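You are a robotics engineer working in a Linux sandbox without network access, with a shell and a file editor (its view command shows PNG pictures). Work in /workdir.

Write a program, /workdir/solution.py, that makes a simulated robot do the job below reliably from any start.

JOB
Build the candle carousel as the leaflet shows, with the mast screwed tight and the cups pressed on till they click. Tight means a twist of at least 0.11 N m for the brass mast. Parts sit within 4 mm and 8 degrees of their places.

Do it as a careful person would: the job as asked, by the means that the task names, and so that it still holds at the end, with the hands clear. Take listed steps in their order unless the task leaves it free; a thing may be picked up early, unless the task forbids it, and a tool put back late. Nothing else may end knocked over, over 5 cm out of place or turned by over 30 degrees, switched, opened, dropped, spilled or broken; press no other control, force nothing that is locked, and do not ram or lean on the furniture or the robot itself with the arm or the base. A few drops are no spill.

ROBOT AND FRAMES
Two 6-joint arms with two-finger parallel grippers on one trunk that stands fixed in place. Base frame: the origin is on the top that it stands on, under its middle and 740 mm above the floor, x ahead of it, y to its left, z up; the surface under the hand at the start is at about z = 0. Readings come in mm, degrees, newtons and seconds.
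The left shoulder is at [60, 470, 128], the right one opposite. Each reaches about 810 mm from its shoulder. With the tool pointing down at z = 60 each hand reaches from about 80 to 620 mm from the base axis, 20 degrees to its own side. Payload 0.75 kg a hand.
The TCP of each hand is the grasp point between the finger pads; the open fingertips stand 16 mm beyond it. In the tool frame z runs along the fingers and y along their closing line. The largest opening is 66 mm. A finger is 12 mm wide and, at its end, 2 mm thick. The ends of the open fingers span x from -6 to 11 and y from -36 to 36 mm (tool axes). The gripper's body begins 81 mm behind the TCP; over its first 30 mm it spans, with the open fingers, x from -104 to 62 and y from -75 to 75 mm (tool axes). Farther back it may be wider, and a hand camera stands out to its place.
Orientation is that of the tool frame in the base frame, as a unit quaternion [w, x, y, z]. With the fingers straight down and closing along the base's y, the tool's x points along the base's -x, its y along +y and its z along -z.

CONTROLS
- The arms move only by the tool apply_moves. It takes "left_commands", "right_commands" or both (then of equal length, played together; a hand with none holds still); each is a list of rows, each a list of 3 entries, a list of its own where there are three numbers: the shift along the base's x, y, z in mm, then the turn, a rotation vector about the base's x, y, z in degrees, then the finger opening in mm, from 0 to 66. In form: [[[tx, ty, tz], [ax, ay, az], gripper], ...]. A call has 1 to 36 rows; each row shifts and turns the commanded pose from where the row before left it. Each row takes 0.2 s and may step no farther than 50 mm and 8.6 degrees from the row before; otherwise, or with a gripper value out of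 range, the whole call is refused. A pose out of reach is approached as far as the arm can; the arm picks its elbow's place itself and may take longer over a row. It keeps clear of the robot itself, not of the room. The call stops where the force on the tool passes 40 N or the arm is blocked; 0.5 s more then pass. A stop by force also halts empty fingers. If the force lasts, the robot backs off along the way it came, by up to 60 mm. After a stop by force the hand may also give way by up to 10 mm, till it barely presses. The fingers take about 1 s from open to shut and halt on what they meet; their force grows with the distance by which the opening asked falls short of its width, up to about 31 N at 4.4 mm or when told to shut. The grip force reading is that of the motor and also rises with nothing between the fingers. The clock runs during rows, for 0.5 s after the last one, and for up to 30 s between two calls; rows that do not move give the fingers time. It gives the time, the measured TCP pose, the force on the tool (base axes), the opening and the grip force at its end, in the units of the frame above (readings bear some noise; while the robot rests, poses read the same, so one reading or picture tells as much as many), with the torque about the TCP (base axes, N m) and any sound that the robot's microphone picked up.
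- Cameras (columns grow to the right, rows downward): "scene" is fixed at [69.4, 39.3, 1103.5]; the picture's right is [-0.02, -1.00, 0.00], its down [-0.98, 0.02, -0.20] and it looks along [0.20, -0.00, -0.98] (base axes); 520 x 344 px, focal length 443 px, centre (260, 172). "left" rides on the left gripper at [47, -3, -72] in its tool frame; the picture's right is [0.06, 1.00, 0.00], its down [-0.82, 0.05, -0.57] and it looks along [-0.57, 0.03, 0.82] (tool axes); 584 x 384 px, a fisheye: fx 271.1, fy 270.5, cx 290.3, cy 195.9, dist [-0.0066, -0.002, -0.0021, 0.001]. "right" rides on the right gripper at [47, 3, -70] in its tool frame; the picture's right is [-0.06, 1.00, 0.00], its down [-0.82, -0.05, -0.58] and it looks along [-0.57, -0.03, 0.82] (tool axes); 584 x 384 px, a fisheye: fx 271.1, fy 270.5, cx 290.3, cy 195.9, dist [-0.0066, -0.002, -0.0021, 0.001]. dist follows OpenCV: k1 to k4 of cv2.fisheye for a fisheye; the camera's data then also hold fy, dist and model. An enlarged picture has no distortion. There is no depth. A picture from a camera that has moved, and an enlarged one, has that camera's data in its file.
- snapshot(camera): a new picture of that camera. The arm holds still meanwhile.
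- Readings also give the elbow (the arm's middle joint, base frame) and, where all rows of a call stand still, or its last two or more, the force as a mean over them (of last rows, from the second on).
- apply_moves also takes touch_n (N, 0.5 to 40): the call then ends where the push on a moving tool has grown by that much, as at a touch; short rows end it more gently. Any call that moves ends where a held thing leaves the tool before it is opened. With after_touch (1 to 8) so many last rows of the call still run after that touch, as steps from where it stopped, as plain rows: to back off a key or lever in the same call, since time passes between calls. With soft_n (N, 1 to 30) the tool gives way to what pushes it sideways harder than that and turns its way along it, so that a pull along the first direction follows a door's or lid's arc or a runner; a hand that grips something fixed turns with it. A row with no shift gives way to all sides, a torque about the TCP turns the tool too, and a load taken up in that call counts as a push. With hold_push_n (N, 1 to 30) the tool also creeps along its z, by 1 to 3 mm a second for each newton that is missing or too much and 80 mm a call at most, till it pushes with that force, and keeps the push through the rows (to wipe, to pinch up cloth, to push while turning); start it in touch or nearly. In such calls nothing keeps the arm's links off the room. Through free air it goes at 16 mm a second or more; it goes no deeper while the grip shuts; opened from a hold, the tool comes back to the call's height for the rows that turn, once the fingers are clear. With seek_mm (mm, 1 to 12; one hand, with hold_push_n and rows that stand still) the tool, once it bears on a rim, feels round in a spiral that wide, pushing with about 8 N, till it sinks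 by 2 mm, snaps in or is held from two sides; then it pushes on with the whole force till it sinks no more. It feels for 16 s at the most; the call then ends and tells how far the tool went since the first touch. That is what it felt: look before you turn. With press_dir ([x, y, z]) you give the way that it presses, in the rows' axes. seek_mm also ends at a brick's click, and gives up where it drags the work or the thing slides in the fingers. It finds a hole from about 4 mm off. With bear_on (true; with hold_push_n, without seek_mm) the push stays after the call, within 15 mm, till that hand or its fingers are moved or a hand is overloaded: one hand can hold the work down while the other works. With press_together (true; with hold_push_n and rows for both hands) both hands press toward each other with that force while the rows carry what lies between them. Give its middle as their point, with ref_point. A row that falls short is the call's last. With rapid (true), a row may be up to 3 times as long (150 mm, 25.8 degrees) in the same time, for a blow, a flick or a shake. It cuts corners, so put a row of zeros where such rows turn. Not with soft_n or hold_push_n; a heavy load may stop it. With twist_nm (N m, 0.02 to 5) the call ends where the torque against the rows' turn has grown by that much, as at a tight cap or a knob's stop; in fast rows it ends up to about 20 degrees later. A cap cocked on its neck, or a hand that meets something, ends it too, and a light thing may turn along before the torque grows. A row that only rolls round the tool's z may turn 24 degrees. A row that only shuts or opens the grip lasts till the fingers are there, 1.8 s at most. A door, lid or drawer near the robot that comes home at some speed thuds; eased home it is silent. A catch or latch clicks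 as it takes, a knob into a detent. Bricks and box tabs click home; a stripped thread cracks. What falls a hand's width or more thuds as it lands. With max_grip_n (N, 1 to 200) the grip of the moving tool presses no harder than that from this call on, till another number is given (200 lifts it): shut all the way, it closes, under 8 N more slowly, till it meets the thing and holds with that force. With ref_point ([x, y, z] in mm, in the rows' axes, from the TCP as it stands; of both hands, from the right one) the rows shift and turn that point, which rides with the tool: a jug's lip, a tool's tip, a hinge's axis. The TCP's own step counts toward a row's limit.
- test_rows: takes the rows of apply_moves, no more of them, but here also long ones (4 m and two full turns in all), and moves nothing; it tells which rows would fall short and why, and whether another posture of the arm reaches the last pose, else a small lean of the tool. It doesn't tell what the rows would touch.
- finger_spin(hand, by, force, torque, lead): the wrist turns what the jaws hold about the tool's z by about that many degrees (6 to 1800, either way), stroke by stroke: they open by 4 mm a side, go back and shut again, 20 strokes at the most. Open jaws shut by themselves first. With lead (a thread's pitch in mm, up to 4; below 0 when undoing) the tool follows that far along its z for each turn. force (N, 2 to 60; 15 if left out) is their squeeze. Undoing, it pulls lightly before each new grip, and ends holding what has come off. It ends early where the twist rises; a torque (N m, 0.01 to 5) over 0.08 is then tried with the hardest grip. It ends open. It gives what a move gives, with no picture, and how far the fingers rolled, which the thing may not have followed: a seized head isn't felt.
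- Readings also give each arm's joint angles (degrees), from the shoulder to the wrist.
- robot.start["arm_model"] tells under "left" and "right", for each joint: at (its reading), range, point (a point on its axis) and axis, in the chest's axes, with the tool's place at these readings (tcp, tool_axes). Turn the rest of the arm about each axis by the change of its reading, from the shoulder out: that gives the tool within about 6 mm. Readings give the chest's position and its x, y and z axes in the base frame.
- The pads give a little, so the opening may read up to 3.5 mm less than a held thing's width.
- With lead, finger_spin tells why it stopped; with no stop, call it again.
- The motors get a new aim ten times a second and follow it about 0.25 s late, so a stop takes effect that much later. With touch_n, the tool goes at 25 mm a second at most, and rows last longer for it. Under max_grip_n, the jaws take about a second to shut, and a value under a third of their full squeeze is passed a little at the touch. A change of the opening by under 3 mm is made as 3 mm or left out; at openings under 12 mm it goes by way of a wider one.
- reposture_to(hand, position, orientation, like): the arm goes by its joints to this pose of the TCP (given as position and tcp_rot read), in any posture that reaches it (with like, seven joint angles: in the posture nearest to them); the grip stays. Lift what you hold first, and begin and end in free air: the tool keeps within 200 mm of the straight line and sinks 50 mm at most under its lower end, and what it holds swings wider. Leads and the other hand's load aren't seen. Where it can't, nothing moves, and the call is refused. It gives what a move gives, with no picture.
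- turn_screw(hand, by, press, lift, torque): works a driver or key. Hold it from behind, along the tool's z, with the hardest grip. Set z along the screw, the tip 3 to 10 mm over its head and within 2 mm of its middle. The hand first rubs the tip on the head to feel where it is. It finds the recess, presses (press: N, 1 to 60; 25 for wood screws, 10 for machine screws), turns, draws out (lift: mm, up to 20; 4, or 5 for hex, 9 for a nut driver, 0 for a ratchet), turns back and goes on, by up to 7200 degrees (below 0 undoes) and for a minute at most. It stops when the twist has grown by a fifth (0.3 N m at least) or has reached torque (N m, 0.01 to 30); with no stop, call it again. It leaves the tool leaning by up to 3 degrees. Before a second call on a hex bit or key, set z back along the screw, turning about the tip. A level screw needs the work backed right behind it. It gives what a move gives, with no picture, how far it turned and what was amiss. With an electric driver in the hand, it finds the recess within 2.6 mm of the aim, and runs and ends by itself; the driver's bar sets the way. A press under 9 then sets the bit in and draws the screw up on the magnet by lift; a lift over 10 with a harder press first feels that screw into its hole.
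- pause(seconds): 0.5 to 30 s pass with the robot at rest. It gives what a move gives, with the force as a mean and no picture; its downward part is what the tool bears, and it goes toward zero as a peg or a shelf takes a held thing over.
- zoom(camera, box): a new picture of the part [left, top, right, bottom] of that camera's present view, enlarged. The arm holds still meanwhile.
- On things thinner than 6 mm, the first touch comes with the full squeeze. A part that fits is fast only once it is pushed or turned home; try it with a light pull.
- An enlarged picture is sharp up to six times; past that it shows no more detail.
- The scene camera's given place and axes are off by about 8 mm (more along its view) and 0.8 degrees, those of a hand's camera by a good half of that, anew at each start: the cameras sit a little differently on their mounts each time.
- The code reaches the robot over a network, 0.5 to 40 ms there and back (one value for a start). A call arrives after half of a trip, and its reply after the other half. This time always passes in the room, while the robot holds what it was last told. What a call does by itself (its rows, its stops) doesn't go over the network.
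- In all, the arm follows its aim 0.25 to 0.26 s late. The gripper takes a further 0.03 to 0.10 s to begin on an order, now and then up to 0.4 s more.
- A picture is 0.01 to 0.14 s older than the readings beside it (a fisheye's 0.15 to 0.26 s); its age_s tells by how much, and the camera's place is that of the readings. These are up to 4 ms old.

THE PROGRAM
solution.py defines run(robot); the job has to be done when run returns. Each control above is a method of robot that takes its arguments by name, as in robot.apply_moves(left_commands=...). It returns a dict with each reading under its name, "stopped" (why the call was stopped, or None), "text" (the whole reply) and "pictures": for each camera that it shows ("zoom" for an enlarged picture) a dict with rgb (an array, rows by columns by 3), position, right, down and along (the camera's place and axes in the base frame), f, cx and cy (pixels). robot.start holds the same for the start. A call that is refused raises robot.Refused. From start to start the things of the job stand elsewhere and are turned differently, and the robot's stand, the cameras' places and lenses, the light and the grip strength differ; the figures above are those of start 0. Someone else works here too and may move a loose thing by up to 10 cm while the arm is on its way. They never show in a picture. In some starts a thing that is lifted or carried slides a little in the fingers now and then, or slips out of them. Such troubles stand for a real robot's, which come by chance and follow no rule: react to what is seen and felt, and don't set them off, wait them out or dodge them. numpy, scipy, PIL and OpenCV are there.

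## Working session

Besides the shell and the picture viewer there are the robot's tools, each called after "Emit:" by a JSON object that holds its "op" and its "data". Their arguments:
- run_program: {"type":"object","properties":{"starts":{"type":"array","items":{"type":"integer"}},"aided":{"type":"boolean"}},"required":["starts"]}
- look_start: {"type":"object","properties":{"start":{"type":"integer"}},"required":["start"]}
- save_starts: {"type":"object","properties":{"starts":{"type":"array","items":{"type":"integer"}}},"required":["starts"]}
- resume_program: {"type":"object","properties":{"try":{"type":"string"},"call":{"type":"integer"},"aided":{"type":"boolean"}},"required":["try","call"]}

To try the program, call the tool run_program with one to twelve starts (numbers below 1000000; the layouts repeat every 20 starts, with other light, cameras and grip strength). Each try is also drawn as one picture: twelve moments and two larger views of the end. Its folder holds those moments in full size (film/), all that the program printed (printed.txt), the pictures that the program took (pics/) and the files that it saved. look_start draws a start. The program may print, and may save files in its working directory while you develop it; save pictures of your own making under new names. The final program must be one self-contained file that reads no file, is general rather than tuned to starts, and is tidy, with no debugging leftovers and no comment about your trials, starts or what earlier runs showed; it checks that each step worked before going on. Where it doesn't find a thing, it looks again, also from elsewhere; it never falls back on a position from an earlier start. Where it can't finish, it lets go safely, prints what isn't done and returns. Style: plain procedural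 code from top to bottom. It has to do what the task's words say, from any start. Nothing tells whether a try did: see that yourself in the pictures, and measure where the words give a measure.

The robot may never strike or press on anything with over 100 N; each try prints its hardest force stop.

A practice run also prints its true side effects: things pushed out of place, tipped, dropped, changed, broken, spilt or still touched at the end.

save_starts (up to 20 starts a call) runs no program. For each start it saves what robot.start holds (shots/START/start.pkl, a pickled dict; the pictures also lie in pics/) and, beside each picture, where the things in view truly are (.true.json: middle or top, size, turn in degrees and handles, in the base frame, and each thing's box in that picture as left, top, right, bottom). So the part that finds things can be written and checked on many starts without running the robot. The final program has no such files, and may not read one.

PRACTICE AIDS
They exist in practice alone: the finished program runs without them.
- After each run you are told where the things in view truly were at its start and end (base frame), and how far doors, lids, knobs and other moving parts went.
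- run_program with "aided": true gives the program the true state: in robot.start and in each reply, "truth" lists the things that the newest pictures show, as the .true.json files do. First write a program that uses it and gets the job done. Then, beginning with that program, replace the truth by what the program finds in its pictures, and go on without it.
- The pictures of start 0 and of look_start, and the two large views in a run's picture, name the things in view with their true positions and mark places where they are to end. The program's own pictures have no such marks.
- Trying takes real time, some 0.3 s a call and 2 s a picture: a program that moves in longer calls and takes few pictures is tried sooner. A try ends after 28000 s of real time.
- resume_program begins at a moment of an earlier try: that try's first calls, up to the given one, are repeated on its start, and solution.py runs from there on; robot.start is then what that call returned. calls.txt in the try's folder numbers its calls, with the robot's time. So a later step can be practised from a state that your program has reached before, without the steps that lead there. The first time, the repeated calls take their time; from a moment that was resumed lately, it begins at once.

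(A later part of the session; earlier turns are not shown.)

```bash
cd /workdir; cat src/30_see.py src/35_shapes.py
```

```text
# ---------------------------------------------------------------- cameras and outlines

def view_of(hand, picture):
    """A picture with what is needed to project into it."""
    fisheye = picture.get("model") == "fisheye"
    q = solve(hand, read_pose(hand))
    return {"hand": hand, "joints": q, "opening": opening(hand), "image": picture["rgb"].astype(np.float32),
            "pose": chain(hand, q + joint_error(q, ARM[hand]["errors"]))[0] @ ARM[hand]["mount"],
            "focal": np.array([picture["f"], picture.get("fy", picture["f"])]),
            "centre": np.array([picture["cx"], picture["cy"]]) - 0.5,
            "bend": np.r_[picture["dist"][::-1], 1.0] if fisheye else None}


def project(view, points):
    p = carry(inverse(view["pose"]), points)
    if view["bend"] is None:
        scale = 1 / np.maximum(p[..., 2], 1e-3)
    else:
        off = np.hypot(p[..., 0], p[..., 1]) + 1e-9
        angle = np.arctan2(off, p[..., 2])
        scale = angle * np.polyval(view["bend"], angle**2) / off
    return view["centre"] + view["focal"] * p[..., :2] * scale[..., None]


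def rays(view, pixels):
    xy = (np.asarray(pixels, float) - view["centre"]) / view["focal"]
    off = np.linalg.norm(xy, axis=-1, keepdims=True) + 1e-9
    angle = np.arctan(off)
    if view["bend"] is not None:
        for _ in range(5):
            angle = off / np.polyval(view["bend"], np.minimum(angle, 1.4) ** 2)
    return np.concatenate([np.sin(angle) * xy / off, np.cos(angle)], -1) @ view["pose"][:3, :3].T


def on_level(view, pixels, height):
    ray, eye = rays(view, pixels), view["pose"][:3, 3]
    return eye + ray * (height - eye[2]) / np.minimum(ray[..., 2:], -1e-3)


def in_picture(view, pixels, border=4):
    rows, columns = view["image"].shape[:2]
    inside = (pixels > border).all(-1) & (pixels < [columns - 1 - border, rows - 1 - border]).all(-1)
    if view["bend"] is not None:
        inside &= np.linalg.norm(pixels - view["centre"], axis=-1) < 280
    return inside


def snapshot(hand):
    return view_of(hand, call("snapshot", camera=hand)["pictures"][hand])


def close_up(hand, points, border=12):
    """An enlarged picture round these points."""
    wide = dict(ARM[hand]["lens"], pose=tool_pose(hand) @ ARM[hand]["mount"])
    pixels = np.clip(project(wide, points), [20, 0], [564, 384])
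    half = np.clip((pixels.max(0) - pixels.min(0)).max() / 2 + border, 40, 190)
    middle = np.clip((pixels.max(0) + pixels.min(0)) / 2, half, np.array([584, 384]) - half)
    box = np.r_[middle - half, middle + half].round().astype(int).tolist()
    return view_of(hand, call("zoom", camera=hand, box=box)["pictures"]["zoom"])


def turned(profile, step, at=(0, 0, 0)):
    """A solid of revolution; a profile row is radius, height and how well that crease shows."""
    return {"profile": np.array(profile, float), "step": step, "at": np.array(at, float)}


def faceted(faces, step, edges=None):
    """A solid of flat faces, each of which is seen whole from its middle."""
    faces = [np.array(face, float) for face in faces]
    sides = [(face[i - 1], face[i], face.mean(0)) for face in faces for i in range(len(face))]
    if edges is None:
        edges = {tuple(((a + b) / 2).round(2)): (a, b) for a, b, _ in sides}.values()
    points, tangents = [], []
    for a, b in edges:
        count = int(np.linalg.norm(b - a) / step + 0.5)
        points += [a + (b - a) * (i + 0.5) / count for i in range(count)]
        tangents += [unit(b - a)] * count
    return {"triangles": np.array(sides), "points": np.array(points), "tangents": np.array(tangents)}


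def hides(model, points, eye):
    """Which of the points the model hides from the eye, all in the model's frame."""
    hidden = np.zeros(len(points), bool)
    way = eye - points
    for solid in model:
        if "profile" in solid:
            (r0, z0), (r1, z1) = solid["profile"][:-1, :2].T, solid["profile"][1:, :2].T
            z1 = np.where(np.abs(z1 - z0) < 1e-3, z0 + 1e-3, z1)
            (px, py, pz), (dx, dy, dz) = (points - solid["at"]).T[:, :, None], way.T[:, :, None]
            slope = (r1 - r0) / (z1 - z0)
            m, n = r0 + slope * (pz - z0), slope * dz
            a, b, c = dx * dx + dy * dy - n * n, px * dx + py * dy - m * n, px * px + py * py - m * m
            root = np.sqrt(np.maximum(b * b - a * c, 0))
            for sign in (-1, 1):
                t = (sign * root - b) / (a + 1e-12)
                share = (pz + t * dz - z0) / (z1 - z0)
                hidden |= ((root > 0) & (t > 0) & (t < 1) & (share >= 0) & (share <= 1)).any(1)
        else:
            a, b, c = np.moveaxis(solid["triangles"] - eye, 1, 0)
            volume = np.sum(np.cross(a, b) * c, 1)
            shares = np.stack([-way @ np.cross(u, v).T for u, v in ((b, c), (c, a), (a, b))]) / (volume + 1e-12)
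            hidden |= ((shares >= 0).all(0) & (shares.sum(0) > 1.002)).any(1)
    return hidden


def turned_outline(solid, eye, coarse):
    """Silhouette and creases of a solid of revolution, as points, tangents and weights."""
    profile, step, eye = solid["profile"], solid["step"] * coarse, eye - solid["at"]
    along = unit(np.diff(profile[:, :2], axis=0))
    normal = along[:, ::-1] * [1, -1]
    out, bearing = np.hypot(eye[0], eye[1]), np.arctan2(eye[1], eye[0])
    rows = []
    for i, (nr, nz) in enumerate(normal):
        count = int(np.linalg.norm(profile[i + 1, :2] - profile[i, :2]) / step + 0.5)
        if nr > 0.05 and count:
            r, z = np.linspace(profile[i, :2], profile[i + 1, :2], 2 * count + 1)[1::2].T
            cosine = (nr * r + nz * (z - eye[2])) / (nr * out + 1e-9)
            for sign in (-1, 1):
                rows.append(np.broadcast_arrays(r, z, bearing + sign * np.arccos(np.clip(cosine, -1, 1)),
                                                nr, nz, 0.0, *along[i], np.abs(cosine) < 0.97))
        r, z, crease = profile[i]
        if i and r > 0.3:
            angle = np.linspace(0, 2 * np.pi, max(8, int(2 * np.pi * r / step)), endpoint=False)
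            one, two = [n[0] * (out * np.cos(angle - bearing) - r) + n[1] * (eye[2] - z) > 0 for n in normal[i - 1:i + 1]]
            rows.append(np.broadcast_arrays(r, z, angle, *unit(normal[i - 1] + normal[i]), 1.0, 0.0, 0.0,
                                            np.where(one != two, crease >= 0, max(crease, 0) * one)))
    rows = np.hstack([np.array(row, float) for row in rows])
    r, z, angle, nr, nz, round_, tr, tz, weight = rows[:, rows[-1] > 0, None]
    radial = np.hstack([np.cos(angle), np.sin(angle), 0 * angle])
    points = solid["at"] + (r + 0.02 * nr) * radial + (z + 0.02 * nz) * UP
    return points, round_ * np.cross(UP, radial) + tr * radial + tz * UP, weight[:, 0]


def outline(view, model, pose, screens=(), coarse=1.0):
    """The model's edges that the view shows: points and tangents in its own frame, and weights."""
    eye = carry(inverse(pose), view["pose"][:3, 3])
    parts = [turned_outline(solid, eye, coarse) if "profile" in solid else
             (solid["points"], solid["tangents"], np.ones(len(solid["points"]))) for solid in model]
    points, tangents, weights = (np.concatenate(column) for column in zip(*parts))
    keep = in_picture(view, project(view, carry(pose, points))) & ~hides(model, points, eye)
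    for screen, place in screens:
        keep[keep] = ~hides(screen, carry(inverse(place) @ pose, points[keep]), carry(inverse(place), view["pose"][:3, 3]))
    return points[keep], tangents[keep], weights[keep]


def pixel_normals(view, pose, points, tangents):
    pixels = project(view, carry(pose, points))
    along = unit(project(view, carry(pose, points + 0.1 * tangents)) - pixels)
    return pixels, along[:, ::-1] * [-1, 1]


def nearest_edges(view, pixels, normals, spread):
    """For each outline pixel, the offset along its normal to the likeliest edge, and that edge's strength."""
    offsets = np.arange(-3 * spread - 3, 3 * spread + 3.01, 0.5)
    colours = 0
    for aside in (-1.5, 0, 1.5):
        at = pixels[:, None] + offsets[:, None] * normals[:, None] + aside * normals[:, None, ::-1] * [1, -1]
        colours = colours + cv2.remap(view["image"], at.astype(np.float32), None, cv2.INTER_LINEAR,
                                      borderMode=cv2.BORDER_REPLICATE) / 3
    slope = 2 * np.linalg.norm(gaussian_filter1d(colours, 2, axis=1, order=1), axis=2)
    strength = slope / (gaussian_filter1d(colours.mean(2), 4, axis=1) + 40)
    peak = strength == maximum_filter1d(strength, 3, axis=1)
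    peak[:, :3] = peak[:, -3:] = False
    merit = peak * np.minimum(strength, 0.12) * np.exp(-0.5 * (offsets / spread) ** 2)
    row, best = np.arange(len(pixels)), np.clip(merit.argmax(1), 1, len(offsets) - 2)
    a, b, c = strength[row, best - 1], strength[row, best], strength[row, best + 1]
    return offsets[best] + np.clip(0.25 * (a - c) / np.minimum(a - 2 * b + c, -1e-9), -0.5, 0.5), b * peak[row, best]


def refine(views, model, pose, prior, screens=(), spreads=(6, 4, 3, 2, 1.5, 1.5)):
    """Draws the model's outline onto the edges in the views.

    prior is a frame, the pose expected there, and how far the thing may be from that along and about
    the frame's axes. Returns the pose and the share of the outline that lies on an edge.
    """
    pivot, expected, leeway = prior
    support = 0.0
    for spread in spreads:
        lines, offsets, weights = [], [], []
        for view in views:
            points, tangents, weight = outline(view, model, pose, screens)
            if len(points) < 8:
                continue
            pixels, normals = pixel_normals(view, pose, points, tangents)
            offset, strength = nearest_edges(view, pixels, normals, spread)
            nudged = [project(view, carry(pivot @ twist(0.01 * six) @ inverse(pivot) @ pose, points)) for six in np.eye(6)]
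            lines.append(np.stack([np.sum((p - pixels) * normals, 1) for p in nudged], 1) / 0.01)
            offsets.append(offset)
            weights.append(np.c_[weight, np.minimum(strength / 0.04, 1)])
        if not lines:
            return pose, 0.0
        slopes, offset, (weight, clear) = np.vstack(lines), np.concatenate(offsets), np.vstack(weights).T
        astray = twist_of(inverse(pivot) @ pose @ inverse(expected) @ pivot)
        stiffness = np.diag((1.0 + spread) ** 2 / np.square(leeway))
        step = np.zeros(6)
        for scale in (1.0, 0.6, 0.4, 0.4):
            trust = weight * clear / (1 + ((offset - slopes @ step) / (scale * spread)) ** 2) ** 2
            step = np.linalg.solve(slopes.T @ (trust[:, None] * slopes) + stiffness,
                                   slopes.T @ (trust * offset) - stiffness @ astray)
        pose = pivot @ twist(step) @ inverse(pivot) @ pose
        support = np.sum(weight * clear * np.exp(-0.5 * ((offset - slopes @ step) / 0.9) ** 2)) / max(weight.sum(), 30)
    return pose, support


def shifted_guesses(view, model, guesses, reach, screens=(), keep=4):
    """Slides each guess across the picture by up to reach mm and returns the best matches."""
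    eye = view["pose"][:3, 3]
    middle = np.mean([carry(guesses[0], s["at"] + UP * s["profile"][:, 1].mean() if "profile" in s else s["points"].mean(0))
                      for s in model], axis=0)
    far, spot = np.linalg.norm(middle - eye), project(view, middle)
    pixel = far * np.linalg.norm(rays(view, spot + [1, 0]) - rays(view, spot))
    shrink = int(np.clip(round(reach / pixel / 16), 1, 4))
    cells = int(reach / pixel / shrink) + 1
    small = cv2.resize(view["image"], None, fx=1 / shrink, fy=1 / shrink, interpolation=cv2.INTER_AREA)
    small = cv2.GaussianBlur(small, (0, 0), 0.8)
    gx, gy = (cv2.Sobel(small, cv2.CV_32F, *order) / 8 / (small.mean(2, keepdims=True) + 40) for order in ((1, 0), (0, 1)))
    size = np.sqrt(np.sum(gx * gx + gy * gy, 2)) + 1e-6
    answers = []
    for angle in np.arange(12) * np.pi / 12:
        match = np.linalg.norm(gx * np.cos(angle) + gy * np.sin(angle), axis=2) / size
        answer = cv2.GaussianBlur((size / (size + 0.05) * match**8).astype(np.float32), (0, 0), 0.8)
        answers.append(np.pad(answer - 0.7 * cv2.blur(answer, (15, 15)), cells + 1))
    found = []
    for guess in guesses:
        points, tangents, weights = outline(view, model, guess, screens, 1.5)
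        if len(points) < 8:
            continue
        pixels, normals = pixel_normals(view, guess, points, tangents)
        kinds = np.round(np.arctan2(normals[:, 1], normals[:, 0]) / np.pi * 12).astype(int) % 12
        score = np.zeros((2 * cells + 1, 2 * cells + 1), np.float32)
        for (x, y), kind, weight in zip(np.round((pixels + 0.5) / shrink + 0.5).astype(int), kinds, weights / (weights.sum() + 10)):
            score += np.float32(weight) * answers[kind][y:y + 2 * cells + 1, x:x + 2 * cells + 1]
        for _ in range(2):
            y, x = np.unravel_index(score.argmax(), score.shape)
            shift = far * (rays(view, spot + shrink * (np.array([x, y]) - cells)) - rays(view, spot))
            found.append((-score[y, x], len(found), moved(guess, shift)))
            score[max(y - 3, 0):y + 4, max(x - 3, 0):x + 4] = -1
    return [pose for _, _, pose in sorted(found)[:keep]]


def locate(views, model, guesses, reach, prior, screens=(), good=0.78, rounds=4):
    """The best pose near the guesses, and its support."""
    pivot, _, leeway = prior
    chance = np.random.default_rng(0)
    starts, best = guesses[:1] + shifted_guesses(views[0], model, guesses, reach, screens, 3), (guesses[0], 0.0)
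    for _ in range(rounds):
        fits = [refine(views, model, pose, prior, screens, (12, 7, 4, 2.5)) for pose in starts]
        fit = refine(views, model, max(fits, key=lambda fit: fit[1])[0], prior, screens, (4, 2.5, 1.5, 1.5))
        best = max(best, fit, key=lambda fit: fit[1])
        if best[1] > good:
            break
        shaken = [pivot @ twist(chance.normal(size=6) * np.minimum(leeway, 4) * 0.7) @ inverse(pivot) @ pose
                  for pose in [best[0], guesses[0]] * 4]
        starts = shaken[:3] + shifted_guesses(views[0], model, shaken, reach, screens, 3)
    return best


# ---------------------------------------------------------------- shapes, each with its origin under its foot

BASE_TOP, STUD_TOP, PEG_TOP, PEG_CIRCLE = 13.0, 24.0, 20.8, 47.1
PEGS = [PEG_CIRCLE * heading(120 * k) for k in range(3)]
DISC = turned([(0, 3, 0), (75, 3, -1), (75, 10.5, 0), (72, 13, 0), (0, 13, 0)], 3.0)
STUD = turned([(0, 13, 0), (3, 13, -1), (3, 22.8, 0), (1.9, 24, 0.5), (0, 24, 0)], 0.8)
PEG_SOLIDS = [turned([(0, 13, 0), (3.92, 13, -1), (3.92, 19.3, 0.5), (2.8, 20.8, 0.5), (0, 20.8, 0)], 0.8, at) for at in PEGS]
BASE = [DISC, STUD] + PEG_SOLIDS


def prism(one, two, step):
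    return faceted([one, two] + [[one[i - 1], one[i], two[i], two[i - 1]] for i in range(len(one))], step)


def box(half_x, half_y, height):
    foot = np.array([(-half_x, -half_y, 0), (half_x, -half_y, 0), (half_x, half_y, 0), (-half_x, half_y, 0)])
    return prism(foot, foot + height * UP, 2.5)


BLADE = np.array([(9, -3.5, 0), (56, -15.5, 0), (62, -11, 0), (62, 11, 0), (56, 15.5, 0), (9, 3.5, 0)]) @ about(0, 25).T + 11.3 * UP
BLADES = [BLADE @ about(2, 45 * k).T for k in range(8)]
STAR = np.array([about(0, 36 * k) @ UP * (10.6 if k % 2 else 23.7) + 36 * UP for k in range(10)])
SHAPES = {
    "base": BASE,
    "mast": [turned([(0, 0, 0), (12, 0, 0), (12, 11.5, 0.3), (5.95, 17.5, 0.2), (5.95, 85, -1), (9.45, 89, 0.3), (9.45, 118, 0.5),
                     (4, 123, 0.3), (2.47, 123, 0), (2.47, 148, 0.3), (0, 150, 0)], 1.0)],
    "cup": [turned([(0, 0, 0), (15.9, 0, 0), (15.9, 8.9, -1), (19, 8.9, 0), (19, 10.9, 0.5), (9.48, 11, 0.3), (9.48, 28.5, 0.5),
                    (8.96, 29, 0), (8.17, 29, 0.5), (6.97, 27.7, 1), (6.97, 12, 0), (0, 12, 0)], 0.8)],
    "candle": [turned([(0, 0, 0), (6.42, 0, 0), (6.42, 70.9, 0.5), (2.45, 75, 0.2), (0.58, 75, 0), (0.58, 81.8, 0), (0, 81.8, 0)], 0.8)],
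    "fan": [turned([(0, 0, 0), (9, 0, 0), (9, 26, 0.7), (9, 39.55, 0.5), (8.55, 40, 0), (4.7, 40, 1), (3.47, 38.75, 1),
                    (3.47, 26, 0), (0, 26, 0)], 0.7),
            faceted(BLADES, 3.0, [(blade[i], blade[i + 1]) for blade in BLADES for i in (0, 2, 4)])],
    "star": [prism(STAR + [4.85, 0, 0], STAR - [4.85, 0, 0], 1.5), turned([(0, 0, 0), (3, 0, 0), (3, 25, -1), (0, 25, 0)], 0.7)],
    "block": [box(20, 20, 18)],
    "rack": [box(20, 75, 26)]}

FINGER_TIP = np.array([(7.7, 0, 16), (-2.3, 0, 16), (-2.3, 1.55, 16), (7.7, 1.55, 16)])
FINGER_ROOT = np.array([(24, 5.6, -45), (-23.3, 5.6, -45), (-23.3, 26.5, -45), (20.5, 26.7, -45)])


def fingers(width, swell=0.0):
    """Both fingers in the tool frame, with the edges that the hand's camera sees against the room."""
    model = []
    for side in (-1, 1):
        growth = swell * np.array([(1, -1, 1), (-1, -1, 1), (-1, 1, 1), (1, 1, 1)])
        tip, root = [(ring + growth + [0, width / 2, 0]) * [1, side, 1] for ring in (FINGER_TIP, FINGER_ROOT)]
        faces = [tip, root] + [[tip[i - 1], tip[i], root[i], root[i - 1]] for i in range(4)]
        edges = [(tip[0], tip[1]), (tip[1], (tip[1] + root[1]) / 2), (tip[3], (2 * tip[3] + root[3]) / 3)]
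        model.append(faceted(faces, 0.8, edges))
    return model


def own_fingers(view):
    return fingers(view["opening"], 0.6), view["pose"] @ inverse(ARM[view["hand"]]["mount"])
```

```bash
cd /workdir; cat src/38_plan.py src/40_calib.py src/50_handle.py
```

```text
# ---------------------------------------------------------------- keeping clear of things

FINGER_BOXES = np.array([[(-6, 0, 4), (11, 6.5, 16)], [(-12, 1, -12), (15.5, 13, 4)], [(-18, 2, -28), (20, 20, -12)],
                         [(-26, 4, -81), (24, 27, -28)]], float)
HAND_BOXES = np.array([[(-25, 0, -105), (25, 75, -81)], [(38, 0, -92), (64, 17, -62)], [(-35, 0, -235), (35, 38, -105)],
                       [(-120, 0, -140), (-30, 25, -88)]], float)
POLE = np.array([(0, 0, z, 55 if z < 50 else 30) for z in range(0, 700, 35)], float)


def column(radius, low, high, at=(0, 0)):
    return [(*at, z, radius) for z in np.linspace(low, high, int((high - low) / radius) + 2)]


def ring(count, reach, height, radius):
    return [(*(reach * heading(360 * k / count))[:2], height, radius) for k in range(count)]


BALLS = {"base": ring(16, 58, 4, 18) + ring(6, 28, 4, 18) + [(0, 0, 10, 15)],
         "mast": [(0, 0, 6, 14)] + column(7, 15, 86) + column(10.5, 92, 116) + column(3.5, 126, 148),
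         "cup": ring(8, 11, 6, 9) + [(0, 0, 22, 12)],
         "candle": column(7.3, 5, 70) + [(0, 0, 79, 3)],
         "fan": ring(20, 50, 10, 12) + ring(10, 28, 10, 11) + column(10, 6, 34),
         "star": [(0, 0, 38, 14), (0, 0, 54, 7), (0, 18, 43, 7), (0, -18, 43, 7), (0, 11, 22, 7), (0, -11, 22, 7), (0, 0, 4, 4)],
         "block": [(x, y, 7, 13) for x in (-11, 0, 11) for y in (-11, 0, 11)],
         "rack": [(x, y, 15, 13) for x in (-11, 11) for y in range(-66, 67, 12)]}


def balls_of(kind, pose):
    balls = np.array(BALLS[kind], float)
    return np.c_[carry(pose, balls[:, :3]), balls[:, 3]]


def hand_boxes(width):
    return np.concatenate([FINGER_BOXES + [0, width / 2, 0], HAND_BOXES])


def obstacles(without):
    """Balls that cover the known things and the camera's pole."""
    return np.vstack([POLE] + [balls_of(thing["kind"], thing["pose"]) for name, thing in THINGS.items() if name not in without])


def arm_balls(hand):
    pose, elbow, wrist = chain(hand, true_joints(hand))
    balls = [(*carry(pose, at), radius) for at, radius in (((0, 0, -10), 50), ((0, 0, -80), 80), ((-75, 0, -115), 55), ((0, 0, -150), 55))]
    return balls + [(*at, 45) for at in np.linspace(wrist, elbow, 7)]


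def within_reach(hand, q):
    wrist = chain(hand, q)[2] - SHOULDER[hand]
    return (q > JOINT_LOW).all() and (q < JOINT_HIGH).all() and np.hypot(wrist[0], wrist[1]) > 175


def room(hand, q, balls, width, floor=0.0, load=None):
    """The least gap that the arm and its load leave to the balls, the floor and the leaflet behind the base."""
    pose, elbow, wrist = chain(hand, q)
    boxes = hand_boxes(width)
    local = carry(inverse(pose), balls[:, :3])
    local[:, 1] = np.abs(local[:, 1])
    outside = np.maximum(np.maximum(boxes[:, 0] - local[:, None], local[:, None] - boxes[:, 1]), 0)
    gaps = [np.linalg.norm(outside, axis=2).min(1) - balls[:, 3]]
    share = np.clip((balls[:, :3] - wrist) @ (elbow - wrist) / FOREARM**2, 0, 1)
    gaps.append(np.linalg.norm(balls[:, :3] - wrist - np.outer(share, elbow - wrist), axis=1) - balls[:, 3] - 38)
    corners = np.vstack([np.c_[boxes[:, i, 0], side * boxes[:, 1, 1], boxes[:, k, 2]] for i in (0, 1) for k in (0, 1) for side in (-1, 1)])
    body = np.c_[carry(pose, corners), np.zeros(len(corners))]
    if load is not None:
        held = balls_of(load[0], pose @ load[1])
        gaps.append((np.linalg.norm(held[:, None, :3] - balls[:, :3], axis=2) - held[:, 3:] - balls[:, 3]).ravel())
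        body = np.vstack([body, held])
    gaps.append(body[:, 2] - body[:, 3] - floor)
    if "base" in THINGS:
        x, _, z = THINGS["base"]["pose"][:3, 3]
        gaps.append(0.8 * (x + 140 - body[:, 0]) + 0.6 * (body[:, 2] - z) - body[:, 3])
    return np.concatenate(gaps).min()


def load_of(hand):
    name = ARM[hand]["load"]
    return name and (THINGS[name]["kind"], THINGS[name]["in hand"])


def route(hand, goal, margin=22.0, floor=35.0, tries=500):
    """Joint angles along a free way to the goal: straight, or else by way of one or two poses between."""
    balls = np.vstack([obstacles([ARM[hand]["load"]]), arm_balls(HANDS[hand == "left"])])
    width, load, start = opening(hand), load_of(hand), tool_pose(hand)
    ends = [(pose[:3, 3], room(hand, solve(hand, pose), balls, width, floor, load)) for pose in (start, goal)]

    def free(a, b):
        path = line(hand, a, b, 20.0)
        steps = np.abs(np.diff([solve(hand, a)] + path, axis=0)).max(1)
        for i in sorted(range(len(path)), key=lambda i: i * 0.618 % 1):
            at = chain(hand, path[i])[0][:3, 3]
            need = min([margin] + [gap - 1 + 0.2 * np.linalg.norm(at - end) for end, gap in ends])
            if steps[i] > 25 or not within_reach(hand, path[i]) or room(hand, path[i], balls, width, floor, load) < need:
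                return None
        return path

    chance = np.random.default_rng(0)
    change = turn_of(goal[:3, :3] @ start[:3, :3].T)
    trees = [[(start, [])], [(goal, [])]]
    path = free(start, goal)
    for attempt in range(0 if path else tries):
        share, scatter = chance.uniform(-0.1, 1.1), min(20 + 2 * attempt, 160)
        at = start[:3, 3] + share * (goal[:3, 3] - start[:3, 3]) + scatter * chance.normal(size=3) * [0.7, 0.7, 0]
        at[2] += abs(chance.normal()) * (scatter + 40)
        wobble = scatter * chance.normal(size=3) * ([0, 0, 0.3] if load else [0.08, 0.08, 0.3])
        between = frame(at, turn(wobble) @ turn(change * np.clip(share, 0, 1)) @ start[:3, :3])
        if not within_reach(hand, solve(hand, between)):
            continue
        links = []
        for tree in trees:
            nearest = min(tree, key=lambda node: np.linalg.norm(node[0][:3, 3] - at))
            for pose, way in [tree[0]] + [nearest] * (nearest is not tree[0]):
                leg = free(between, pose)
                if leg:
                    links.append(leg + way)
                    tree.append((between, [solve(hand, between)] + links[-1]))
                    break
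        if len(links) == 2:
            return links[0][::-1] + [solve(hand, between)] + links[1]
    return path


def travel(hand, goal, speed=1.0):
    """Takes the hand to the goal by a free way and tells whether it got there."""
    if not ARM[hand].get("anchored"):
        anchor(hand)
    path = route(hand, goal)
    return bool(path) and not follow(hand, path, speed)["stopped"]


# ---------------------------------------------------------------- calibrating both arms on the base

def start_arm(hand):
    picture = RUN["robot"].start["pictures"][hand]
    axes = Rotation.from_matrix(np.stack([picture["right"], picture["down"], picture["along"]], 1)).as_matrix()
    mount = inverse(read_pose(hand)) @ frame(picture["position"], axes)
    ARM[hand] = {"errors": np.zeros(8), "mount": mount, "given mount": mount, "finger mount": None,
                 "command": solve(hand, read_pose(hand)), "slack": np.zeros(6), "anchored": False,
                 "grip": 66.0, "load": None, "sights": []}
    ARM[hand]["lens"] = view_of(hand, picture)


def find_mount(hand):
    """Places the camera on the hand by where it sees the fingers, at two openings."""
    views = []
    for width in (46, 18):
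        wait(hand, 4, width)
        views.append(close_up(hand, carry(tool_pose(hand), [(10, -30, 16), (-12, 30, -10)]), 25))
    mount, poses = ARM[hand]["given mount"], []
    prior = (np.eye(4), np.eye(4), [5, 5, 5, 0.3, 0.3, 0.3])
    for view in views:
        view["pose"] = mount
        guesses = [frame(unit(mount[:3, 3]) * depth) for depth in (0, -5, 5, -10, 10)]
        pose, support = locate([view], fingers(view["opening"]), guesses, 13, prior)
        poses += [twist_of(pose)] * int(support > 0.5)
    wait(hand, 3, 66)
    if poses:
        ARM[hand]["mount"] = ARM[hand]["finger mount"] = inverse(twist(np.mean(poses, axis=0))) @ mount
    return bool(poses)


def adjust():
    """Fits joint errors, camera mounts and the base's pose to all sights of the base."""
    base = THINGS["base"]["pose"]
    level = frame(base[:3, 3], about(2, azimuth_of(base[:3, 0])))

    def unpack(x):
        arms = {hand: (part[:8], twist(part[8:]) @ ARM[hand]["given mount"]) for hand, part in zip(HANDS, (x[4:18], x[18:]))}
        return level @ twist([*x[:3], 0, 0, x[3]]), arms

    def misfit(x):
        pose, arms = unpack(x)
        terms = [x[:4] / 50, x[4:] / np.tile([2, 1, 1, 3, 3, 3, 0.5, 0.5, 4, 4, 4, 0.4, 0.4, 0.4], 2)]
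        for hand, (errors, mount) in arms.items():
            if ARM[hand]["finger mount"] is not None:
                terms.append(twist_of(ARM[hand]["finger mount"] @ inverse(mount)) / [0.15, 0.1, 0.3, 1, 1, 1])
            for q, seen in ARM[hand]["sights"]:
                camera = chain(hand, q + joint_error(q, errors))[0] @ mount
                terms.append(twist_of(inverse(pose) @ camera @ seen) / [0.4, 0.4, 0.5, 0.2, 0.2, 0.15])
        return np.concatenate(terms)

    x = np.concatenate([np.zeros(4)] + [np.r_[ARM[hand]["errors"], twist_of(ARM[hand]["mount"] @ inverse(ARM[hand]["given mount"]))]
                                        for hand in HANDS])
    x = least_squares(misfit, x, max_nfev=6).x
    fit = least_squares(misfit, x, loss="soft_l1", f_scale=1.5, max_nfev=15)
    THINGS["base"]["pose"], arms = unpack(fit.x)
    for hand, (errors, mount) in arms.items():
        ARM[hand].update(errors=errors, mount=mount)
    return np.sqrt(np.mean(fit.fun**2))


# ---------------------------------------------------------------- looking at one thing

def pose_of(name):
    for hand in HANDS:
        if ARM[hand]["load"] == name:
            return tool_pose(hand) @ THINGS[name]["in hand"]
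    return THINGS[name]["pose"]


def screens_for(view, name):
    return [own_fingers(view)] + [(SHAPES[thing["kind"]], pose_of(other)) for other, thing in THINGS.items()
                                  if other not in (name, "base")]


def extent(name):
    balls = balls_of(THINGS[name]["kind"], pose_of(name))
    return np.vstack([balls[:, :3] + balls[:, 3:] * way for way in np.vstack([np.eye(3), -np.eye(3)])])


def sight(view, name, reach, leeway):
    """Where the view shows a thing that is near its known place, and how well."""
    pose = pose_of(name)
    return locate([view], SHAPES[THINGS[name]["kind"]], [pose], reach, (pose, pose, leeway), screens_for(view, name))


def sight_load(view, name):
    """Measures how the thing sits in the hand."""
    pose, tool, thing = pose_of(name), tool_pose(view["hand"]), THINGS[name]
    pivot = tool @ frame(GRIPS[thing["kind"]]["pinch"])
    pose, support = locate([view], SHAPES[thing["kind"]], [pose], 6, (pivot, pose, [3, 1, 3, 1, 5, 3]), screens_for(view, name))
    if support > 0.4:
        thing["in hand"] = inverse(tool) @ pose
    return support


# ---------------------------------------------------------------- choosing a grip

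# height of the grip on the part, that point in the tool frame, the opening beforehand, the width, the lean preferred
GRIPS = {"mast": {"height": 96, "pinch": (0, 0, 12), "open": 44, "width": 18.9, "lean": 0},
         "cup": {"height": 21, "pinch": (2.5, 0, 12), "open": 40, "width": 19.0, "lean": 30},
         "candle": {"height": 56, "pinch": (2, 0, 9), "open": 34, "width": 12.8, "lean": 25},
         "fan": {"height": 28, "pinch": (2, 0, 12), "open": 40, "width": 18.0, "lean": 20},
         "star": {"height": 35, "pinch": (2, 0, 10), "open": 32, "width": 9.7, "lean": 20}}
LEANS = range(0, 61, 10)
AZIMUTHS = range(-180, 180, 15)


def grip_pose(kind, pose, azimuth, lean):
    """The tool's pose on a part; azimuth and lean count in the part's own frame."""
    axes = tool_axes(azimuth, lean)
    return pose @ frame(GRIPS[kind]["height"] * UP - axes @ GRIPS[kind]["pinch"], axes)


def backed(pose, distance):
    return moved(pose, -distance * pose[:3, 2])


def ease(hand, q):
    """How far the arm is from its limits, in degrees or their worth."""
    wrist = chain(hand, q)[2] - SHOULDER[hand]
    return min((q - JOINT_LOW).min(), (JOINT_HIGH - q).min(), (604 - np.linalg.norm(wrist)) / 2.5, (np.hypot(*wrist[:2]) - 175) / 3)


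def grip_merit(hand, kind, pose, azimuth, lean, balls):
    """Above 0 where the hand can come to the part, hold it and raise it; the more the safer."""
    grip = grip_pose(kind, pose, azimuth, lean)
    joints = [solve(hand, at) for at in (grip, backed(grip, 45), moved(grip, 40 * pose[:3, 2]))]
    merit = min(ease(hand, q) for q in joints)
    if merit > 0:
        merit = min(merit, *(room(hand, q, balls, GRIPS[kind]["open"], floor_level() - 8) - 3 for q in joints))
    return merit


def floor_level():
    return THINGS["base"]["pose"][2, 3]


def best_grips(name, pose, without, azimuths=AZIMUTHS):
    """For each hand and lean, the merit and azimuth of the best grip on the part at this pose."""
    kind, balls, table = THINGS[name]["kind"], obstacles([name, *without]), {}
    for hand in HANDS:
        for lean in LEANS:
            table[hand, lean] = max((grip_merit(hand, kind, pose, azimuth, lean, balls), azimuth) for azimuth in azimuths)
    return table


def upright_over(hand, seat, azimuth):
    """The tool pose that holds the load upright at the seat, with the hand turned to the azimuth."""
    held = inverse(THINGS[ARM[hand]["load"]]["in hand"])
    spin = azimuth - (azimuth_of(held[:3, 1]) - 90)
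    return frame(seat, about(2, spin)) @ held
```

```bash
cd /workdir; cat dev/harness.py dev/e4.py dev/e5.py dev/e6.py dev/x.py
```

```text
# ---- dev harness
import pickle,time
np.set_printoptions(suppress=True,precision=2,linewidth=200)
LOG=[]; T0=time.time()
_view_of=view_of
def view_of(hand,picture):
    v=_view_of(hand,picture)
    LOG.append(dict(v,image=picture['rgb'],tag=RUN.get('tag',''),mount=ARM[hand]['mount'],truth=RUN.get('truth'),n=RUN.get('n',0),things={k:dict(t) for k,t in THINGS.items()},load=ARM[hand]['load'],camera={k:x for k,x in picture.items() if k!='rgb'}))
    return v
_call=call
def call(name,**a):
    r=_call(name,**a); RUN['n']=RUN.get('n',0)+1
    if 'truth' in r: RUN['truth']=r['truth']
    extra=[l for l in r['text'].split('\n') if not l.startswith(('left_','right_','clock','chest','right joints','left joints','taken')) and 'has an f' not in l]
    if extra or r.get('stopped'): print('   [%d %s]'%(RUN['n'],name),r.get('stopped'),extra)
    return r
def truth(name,near=None):
    c=[t for t in RUN['truth'] if name in t['name']]
    if near is not None: c.sort(key=lambda t:np.linalg.norm(np.array(t['centre'])-near))
    return c[0] if c else None
def dump():
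    pickle.dump(LOG,open('log.pkl','wb')); print('real time',round(time.time()-T0),'calls',RUN['n'])
def state(): pickle.dump((ARM,THINGS),open('state_%d.pkl'%RUN['n'],'wb'))
def aim(target,az,lean,dist,up=18):
    R=tool_axes(az,lean); a=R@np.array([-np.sin(np.radians(35-up)),0,np.cos(np.radians(35-up))])
    return frame(np.array(target)-a*dist-R@np.array([47,0,-71]),R)
def reach(h,T):
    q=solve(h,T); return (q>JOINT_LOW).all() and (q<JOINT_HIGH).all()
def jump(h,T,**k): return follow(h,[solve(h,T)],**k)
def boot(robot):
    RUN.update(robot=robot,read=robot.start,truth=robot.start.get('truth'))
    for h in HANDS: start_arm(h)
    B=np.array(truth('base')['centre'])-[0,0,12]; THINGS['base']={'kind':'base','pose':frame(B)}
    park={'left':frame([300,330,270],tool_axes(-30,0)),'right':frame([300,-330,270],tool_axes(30,0))}
    for h in HANDS: jump(h,park[h])
    for h,s in (('left',-1),('right',1)):
        RUN['tag']='fing'; print(h,find_mount(h),ARM[h]['mount'][:3,3]); RUN['tag']='base'
        for az,lean,d in ((55,15,290),(-10,10,290),(5,30,330),(115,15,290),(80,30,340),(55,0,280),(140,-10,290)):
            T=aim(B+[0,0,13],az*s,lean,d)
            if not reach(h,T): print('skip',az,lean); continue
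            jump(h,T); wait(h,1)
            P=THINGS['base']['pose']
            v=close_up(h,carry(P,[80*heading(a)+[0,0,10] for a in range(0,360,30)]),30 if len(ARM[h]['sights'])<2 else 10)
            pose,sup=locate([v],BASE,[P@frame((0,0,z),about(2,a)) for a in(0,-4,4) for z in (0,-10,10)],40,(P,P,[20,20,20,4,4,5]),[own_fingers(v)])
            if sup>0.5: ARM[h]['sights'].append((v['joints'],inverse(v['pose'])@pose))
            print(h,az,lean,'sup %.2f'%sup,twist_of(inverse(P)@pose),'rms %.2f'%adjust())
        jump(h,park[h])
    print(twist_of(THINGS['base']['pose']))
    for h in HANDS: print(ARM[h]['errors'],twist_of(ARM[h]['mount']@inverse(ARM[h]['given mount'])),twist_of(ARM[h]['mount']@inverse(ARM[h]['finger mount'])))
    return park

KINDS={'mast':'mast','cup':'cup','chime':'candle','fan':'fan','star':'star'}
def truth_things(offset=None):
    B=np.array(truth('base')['centre'],float); n={}
    off=THINGS['base']['pose'][:3,3]-(B-[0,0,12])
    for t in RUN['truth']:
        for key,kind in KINDS.items():
            if key in t['name']:
                n[kind]=n.get(kind,0)+1
                name=kind if kind not in('cup','candle') else '%s %d'%(kind,n[kind])
                THINGS[name]={'kind':kind,'pose':frame(np.array([*t['centre'][:2],t['foot_top_z'][0]])+off)}
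    THINGS['rack']={'kind':'rack','pose':moved(THINGS['base']['pose'],[70,-200,0])}
    THINGS['block']={'kind':'block','pose':moved(THINGS['base']['pose'],[-90,240,0])}
def restore(robot,f):
    a,t=pickle.load(open(f,'rb')); ARM.update(a); THINGS.update(t); RUN.update(robot=robot,read=robot.start,truth=robot.start.get('truth'))
_locate=locate
def locate(views,model,*a,**k):
    r=_locate(views,model,*a,**k)
    kind=[n for n,m in SHAPES.items() if m is model]
    for e in LOG[-8:]:
        if kind and any(e['joints'] is v['joints'] for v in views): e.setdefault('fits',[]).append((kind[0],r[0],r[1]))
    return r
def show(tag,h):
    r=RUN['read']; print('%s: open %.1f grip %.1f F %s T %s'%(tag,r[h+'_gripper_width'],r[h+'_finger_force'],r[h+'_force'],r[h+'_wrist_torque']))
def pick(h,name,az,lean,lift=45,force=200):
    th=THINGS[name]; k=th['kind']; RUN['tag']='pick '+name
    G=grip_pose(k,th['pose'],az,lean); ARM[h]['grip']=GRIPS[k]['open']
    print('travel',travel(h,backed(G,45))); wait(h,1)
    p,s=sight(close_up(h,extent(name)),name,15,[10,10,3,3,3,5]); print('sight',twist_of(inverse(th['pose'])@p),'%.2f'%s); th['pose']=p
    G=grip_pose(k,th['pose'],az,lean)
    slide(h,backed(G,10)); slide(h,G); print('settle',settle(h,G,GRIPS[k]['pinch'],0.8,1.0))
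    p,s=sight(close_up(h,extent(name)),name,5,[5,5,3,3,3,5]); print('sight',twist_of(inverse(th['pose'])@p),'%.2f'%s); th['pose']=p
    th['in hand']=inverse(tool_pose(h))@p; print('before',twist_of(th['in hand']))
    wait(h,1,0,max_grip_n=force); wait(h,2); show('shut',h); ARM[h]['load']=name
    s=sight_load(close_up(h,extent(name)),name); print('shut  ',twist_of(th['in hand']),'%.2f'%s)
    slide(h,moved(tool_pose(h),[0,0,lift]),speed=0.4); show('lifted',h)
    s=sight_load(close_up(h,extent(name)),name); print('lifted',twist_of(th['in hand']),'%.2f'%s)
def hover(h,seat,az,gap):
    name=ARM[h]['load']; th=THINGS[name]; RUN['tag']='hover '+name
    print('travel',travel(h,upright_over(h,carry(THINGS['base']['pose'],seat)+[0,0,gap+20],az))); wait(h,1)
    s=sight_load(close_up(h,extent(name)),name); print('hover ',twist_of(th['in hand']),'%.2f'%s)
    B=THINGS['base']['pose']
    p,s=sight(close_up(h,extent('base')),'base',5,[3,3,1,.2,.2,1]); print('base',twist_of(inverse(B)@p),'%.2f'%s)
    G=upright_over(h,carry(p,seat)+[0,0,gap],az)
    slide(h,moved(G,[0,0,6])); slide(h,G); print('settle',settle(h,G,th['in hand'][:3,3],0.5,1.5))
    return p
def where(h,B,tag=''):
    P=inverse(B)@pose_of(ARM[h]['load']); print(tag,'part in base',P[:3,3],'tilt',np.degrees(P[:2,2])); show(tag,h)
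def roll(h,by,step=20,**k):
    n=int(np.ceil(abs(by)/step)); q=ARM[h]['command']
    return play(h,[q+[0,0,0,0,0,by*i/n] for i in range(1,n+1)],**k)
def tz(h): return round(float(np.dot(RUN['read'][h+'_wrist_torque'],read_pose(h)[:3,2])),3)
def plan(name,seat,w1=(),w2=(),only=None):
    k=THINGS[name]['kind']; az=AZIMUTHS if k!='star' else (-90,90)
    a=best_grips(name,THINGS[name]['pose'],w1,az); b=best_grips(name,seat,w2,az)
    key=max([x for x in a if only is None or x==only],key=lambda x:min(a[x][0],b[x][0],14)-0.05*abs(x[1]-GRIPS[k]['lean']))
    print('plan',name,key,a[key],b[key]); return key[0],key[1],a[key][1],b[key][1]
def park(h):
    return travel(h,frame([300,400 if h=='left' else -400,290],tool_axes(-30 if h=='left' else 30,0)))
def let_go(h,width,back=50):
    name=ARM[h]['load']; THINGS[name]['pose']=pose_of(name); wait(h,3,width); ARM[h]['load']=None
    slide(h,backed(tool_pose(h),back))
def push(h,n,rows,**k):
    r=wait(h,rows,hold_push_n=n,press_dir=[0,0,-1],**k); return r
def tr(name,near):
    B=truth('base'); t=truth(name,near); print('   truth',t['centre'],t['tilt'],t['foot_top_z'],'base',B['centre'],B['yaw'])
def jac(h,q):
    P=chain(h,q)[0]; J=[]
    for one in np.eye(6):
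        Q=chain(h,q+0.01*one)[0]; J.append(np.r_[(Q[:3,3]-P[:3,3])/1000,np.radians(turn_of(Q[:3,:3]@P[:3,:3].T))]/np.radians(0.01))
    return np.array(J).T
def hover2(h,target,seat,az,gap,lee):
    name=ARM[h]['load']; th=THINGS[name]; RUN['tag']='hover '+name
    S=lambda g: upright_over(h,carry(THINGS[target]['pose'],seat)+[0,0,g],az)
    assert travel(h,S(gap+22)); slide(h,S(gap+8)); wait(h,1)
    s=sight_load(close_up(h,extent(name)),name); print('hover ',twist_of(th['in hand']),'%.2f'%s)
    B=THINGS[target]['pose']
    p,s=sight(close_up(h,extent(target) if target!='mast' else carry(B,[(0,0,150),(0,0,90)])),target,5,lee); print('target',twist_of(inverse(B)@p),'%.2f'%s)
    if s>0.5: THINGS[target]['pose']=p
    slide(h,S(gap),speed=.3); n=RUN['n']; print('settle',settle(h,S(gap),th['in hand'][:3,3],0.5,1.2),RUN['n']-n)
    return S
def put(h,name,target,seat,az,gap,forces,lee,key):
    S=hover2(h,target,seat,az,gap,lee); B=THINGS[target]['pose']@frame(seat); where(h,B,'hover'); state()
    slide(h,S(0),step=3,speed=0.15); where(h,B,'down'); tr(key,B[:3,3]+[0,0,30])
    q0=ARM[h]['command'].copy()
    for F in forces:
        r=play(h,[q0+lag_for(h,-F*UP)]*3); where(h,B,'F %d'%F); tr(key,B[:3,3]+[0,0,30])
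        if 'snap' in r['text'] or r['stopped']: break
    play(h,[q0]*2)
    print('  in hand',sight_load(close_up(h,extent(name)),name),twist_of(THINGS[name]['in hand'])); where(h,B,'   now')
    let_go(h,GRIPS[THINGS[name]['kind']]['open'],40); tr(key,B[:3,3]+[0,0,30])
    p,s=sight(close_up(h,extent(name)),name,5,[3,3,3,3,3,3]); print('sight',twist_of(inverse(B)@p),'%.2f'%s); THINGS[name]['pose']=p; state()
def tt(tag):
    print(tag,RUN['read']['clock'],*[(t['centre'],t['yaw'],t['tilt'],t['foot_top_z']) for t in (truth('fan'),truth('star'))])
def run(robot):
    restore(robot,'/workdir/runs/026_start12/state_55.pkl')
    h='left'; name='star'; th=THINGS[name]; B=THINGS['fan']['pose']@frame(26*UP)
    S=lambda g: upright_over(h,B[:3,3]+[0,0,g],-95)
    tt('hover'); slide(h,S(3),step=3,speed=0.15); where(h,B,'down'); tt('down')
    for i in range(3):
        settle(h,S(0.5),th['in hand'][:3,3],0.4,0.8,0.6); where(h,B,'settle'); tt('settle')
        sight_load(close_up(h,extent(name)),name); where(h,B,'seen')
    wait(h,3,14); tt('open 14')
    for i in range(3): call('pause',seconds=1); tt('pause')
    wait(h,3,30); tt('open 30')
    for i in range(6): call('pause',seconds=i+0.5); tt('pause')
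    th['pose']=pose_of(name); ARM[h]['load']=None
    slide(h,backed(tool_pose(h),50)); tt('back')
    park(h); tt('park')
    for i in range(3): call('pause',seconds=10); tt('pause')
    for az in (-30,-100):
        travel(h,aim(B[:3,3]+[0,0,10],az,50,190)); wait(h,1); v=close_up(h,np.vstack([extent('fan'),extent('star')]))
        for n in ('fan','star'):
            p,s=sight(v,n,6,[3,3,1,6,6,6]); print(n,(inverse(THINGS['mast']['pose'])@p)[:3,3],np.degrees(p[:2,2]),s)
    dump()
```

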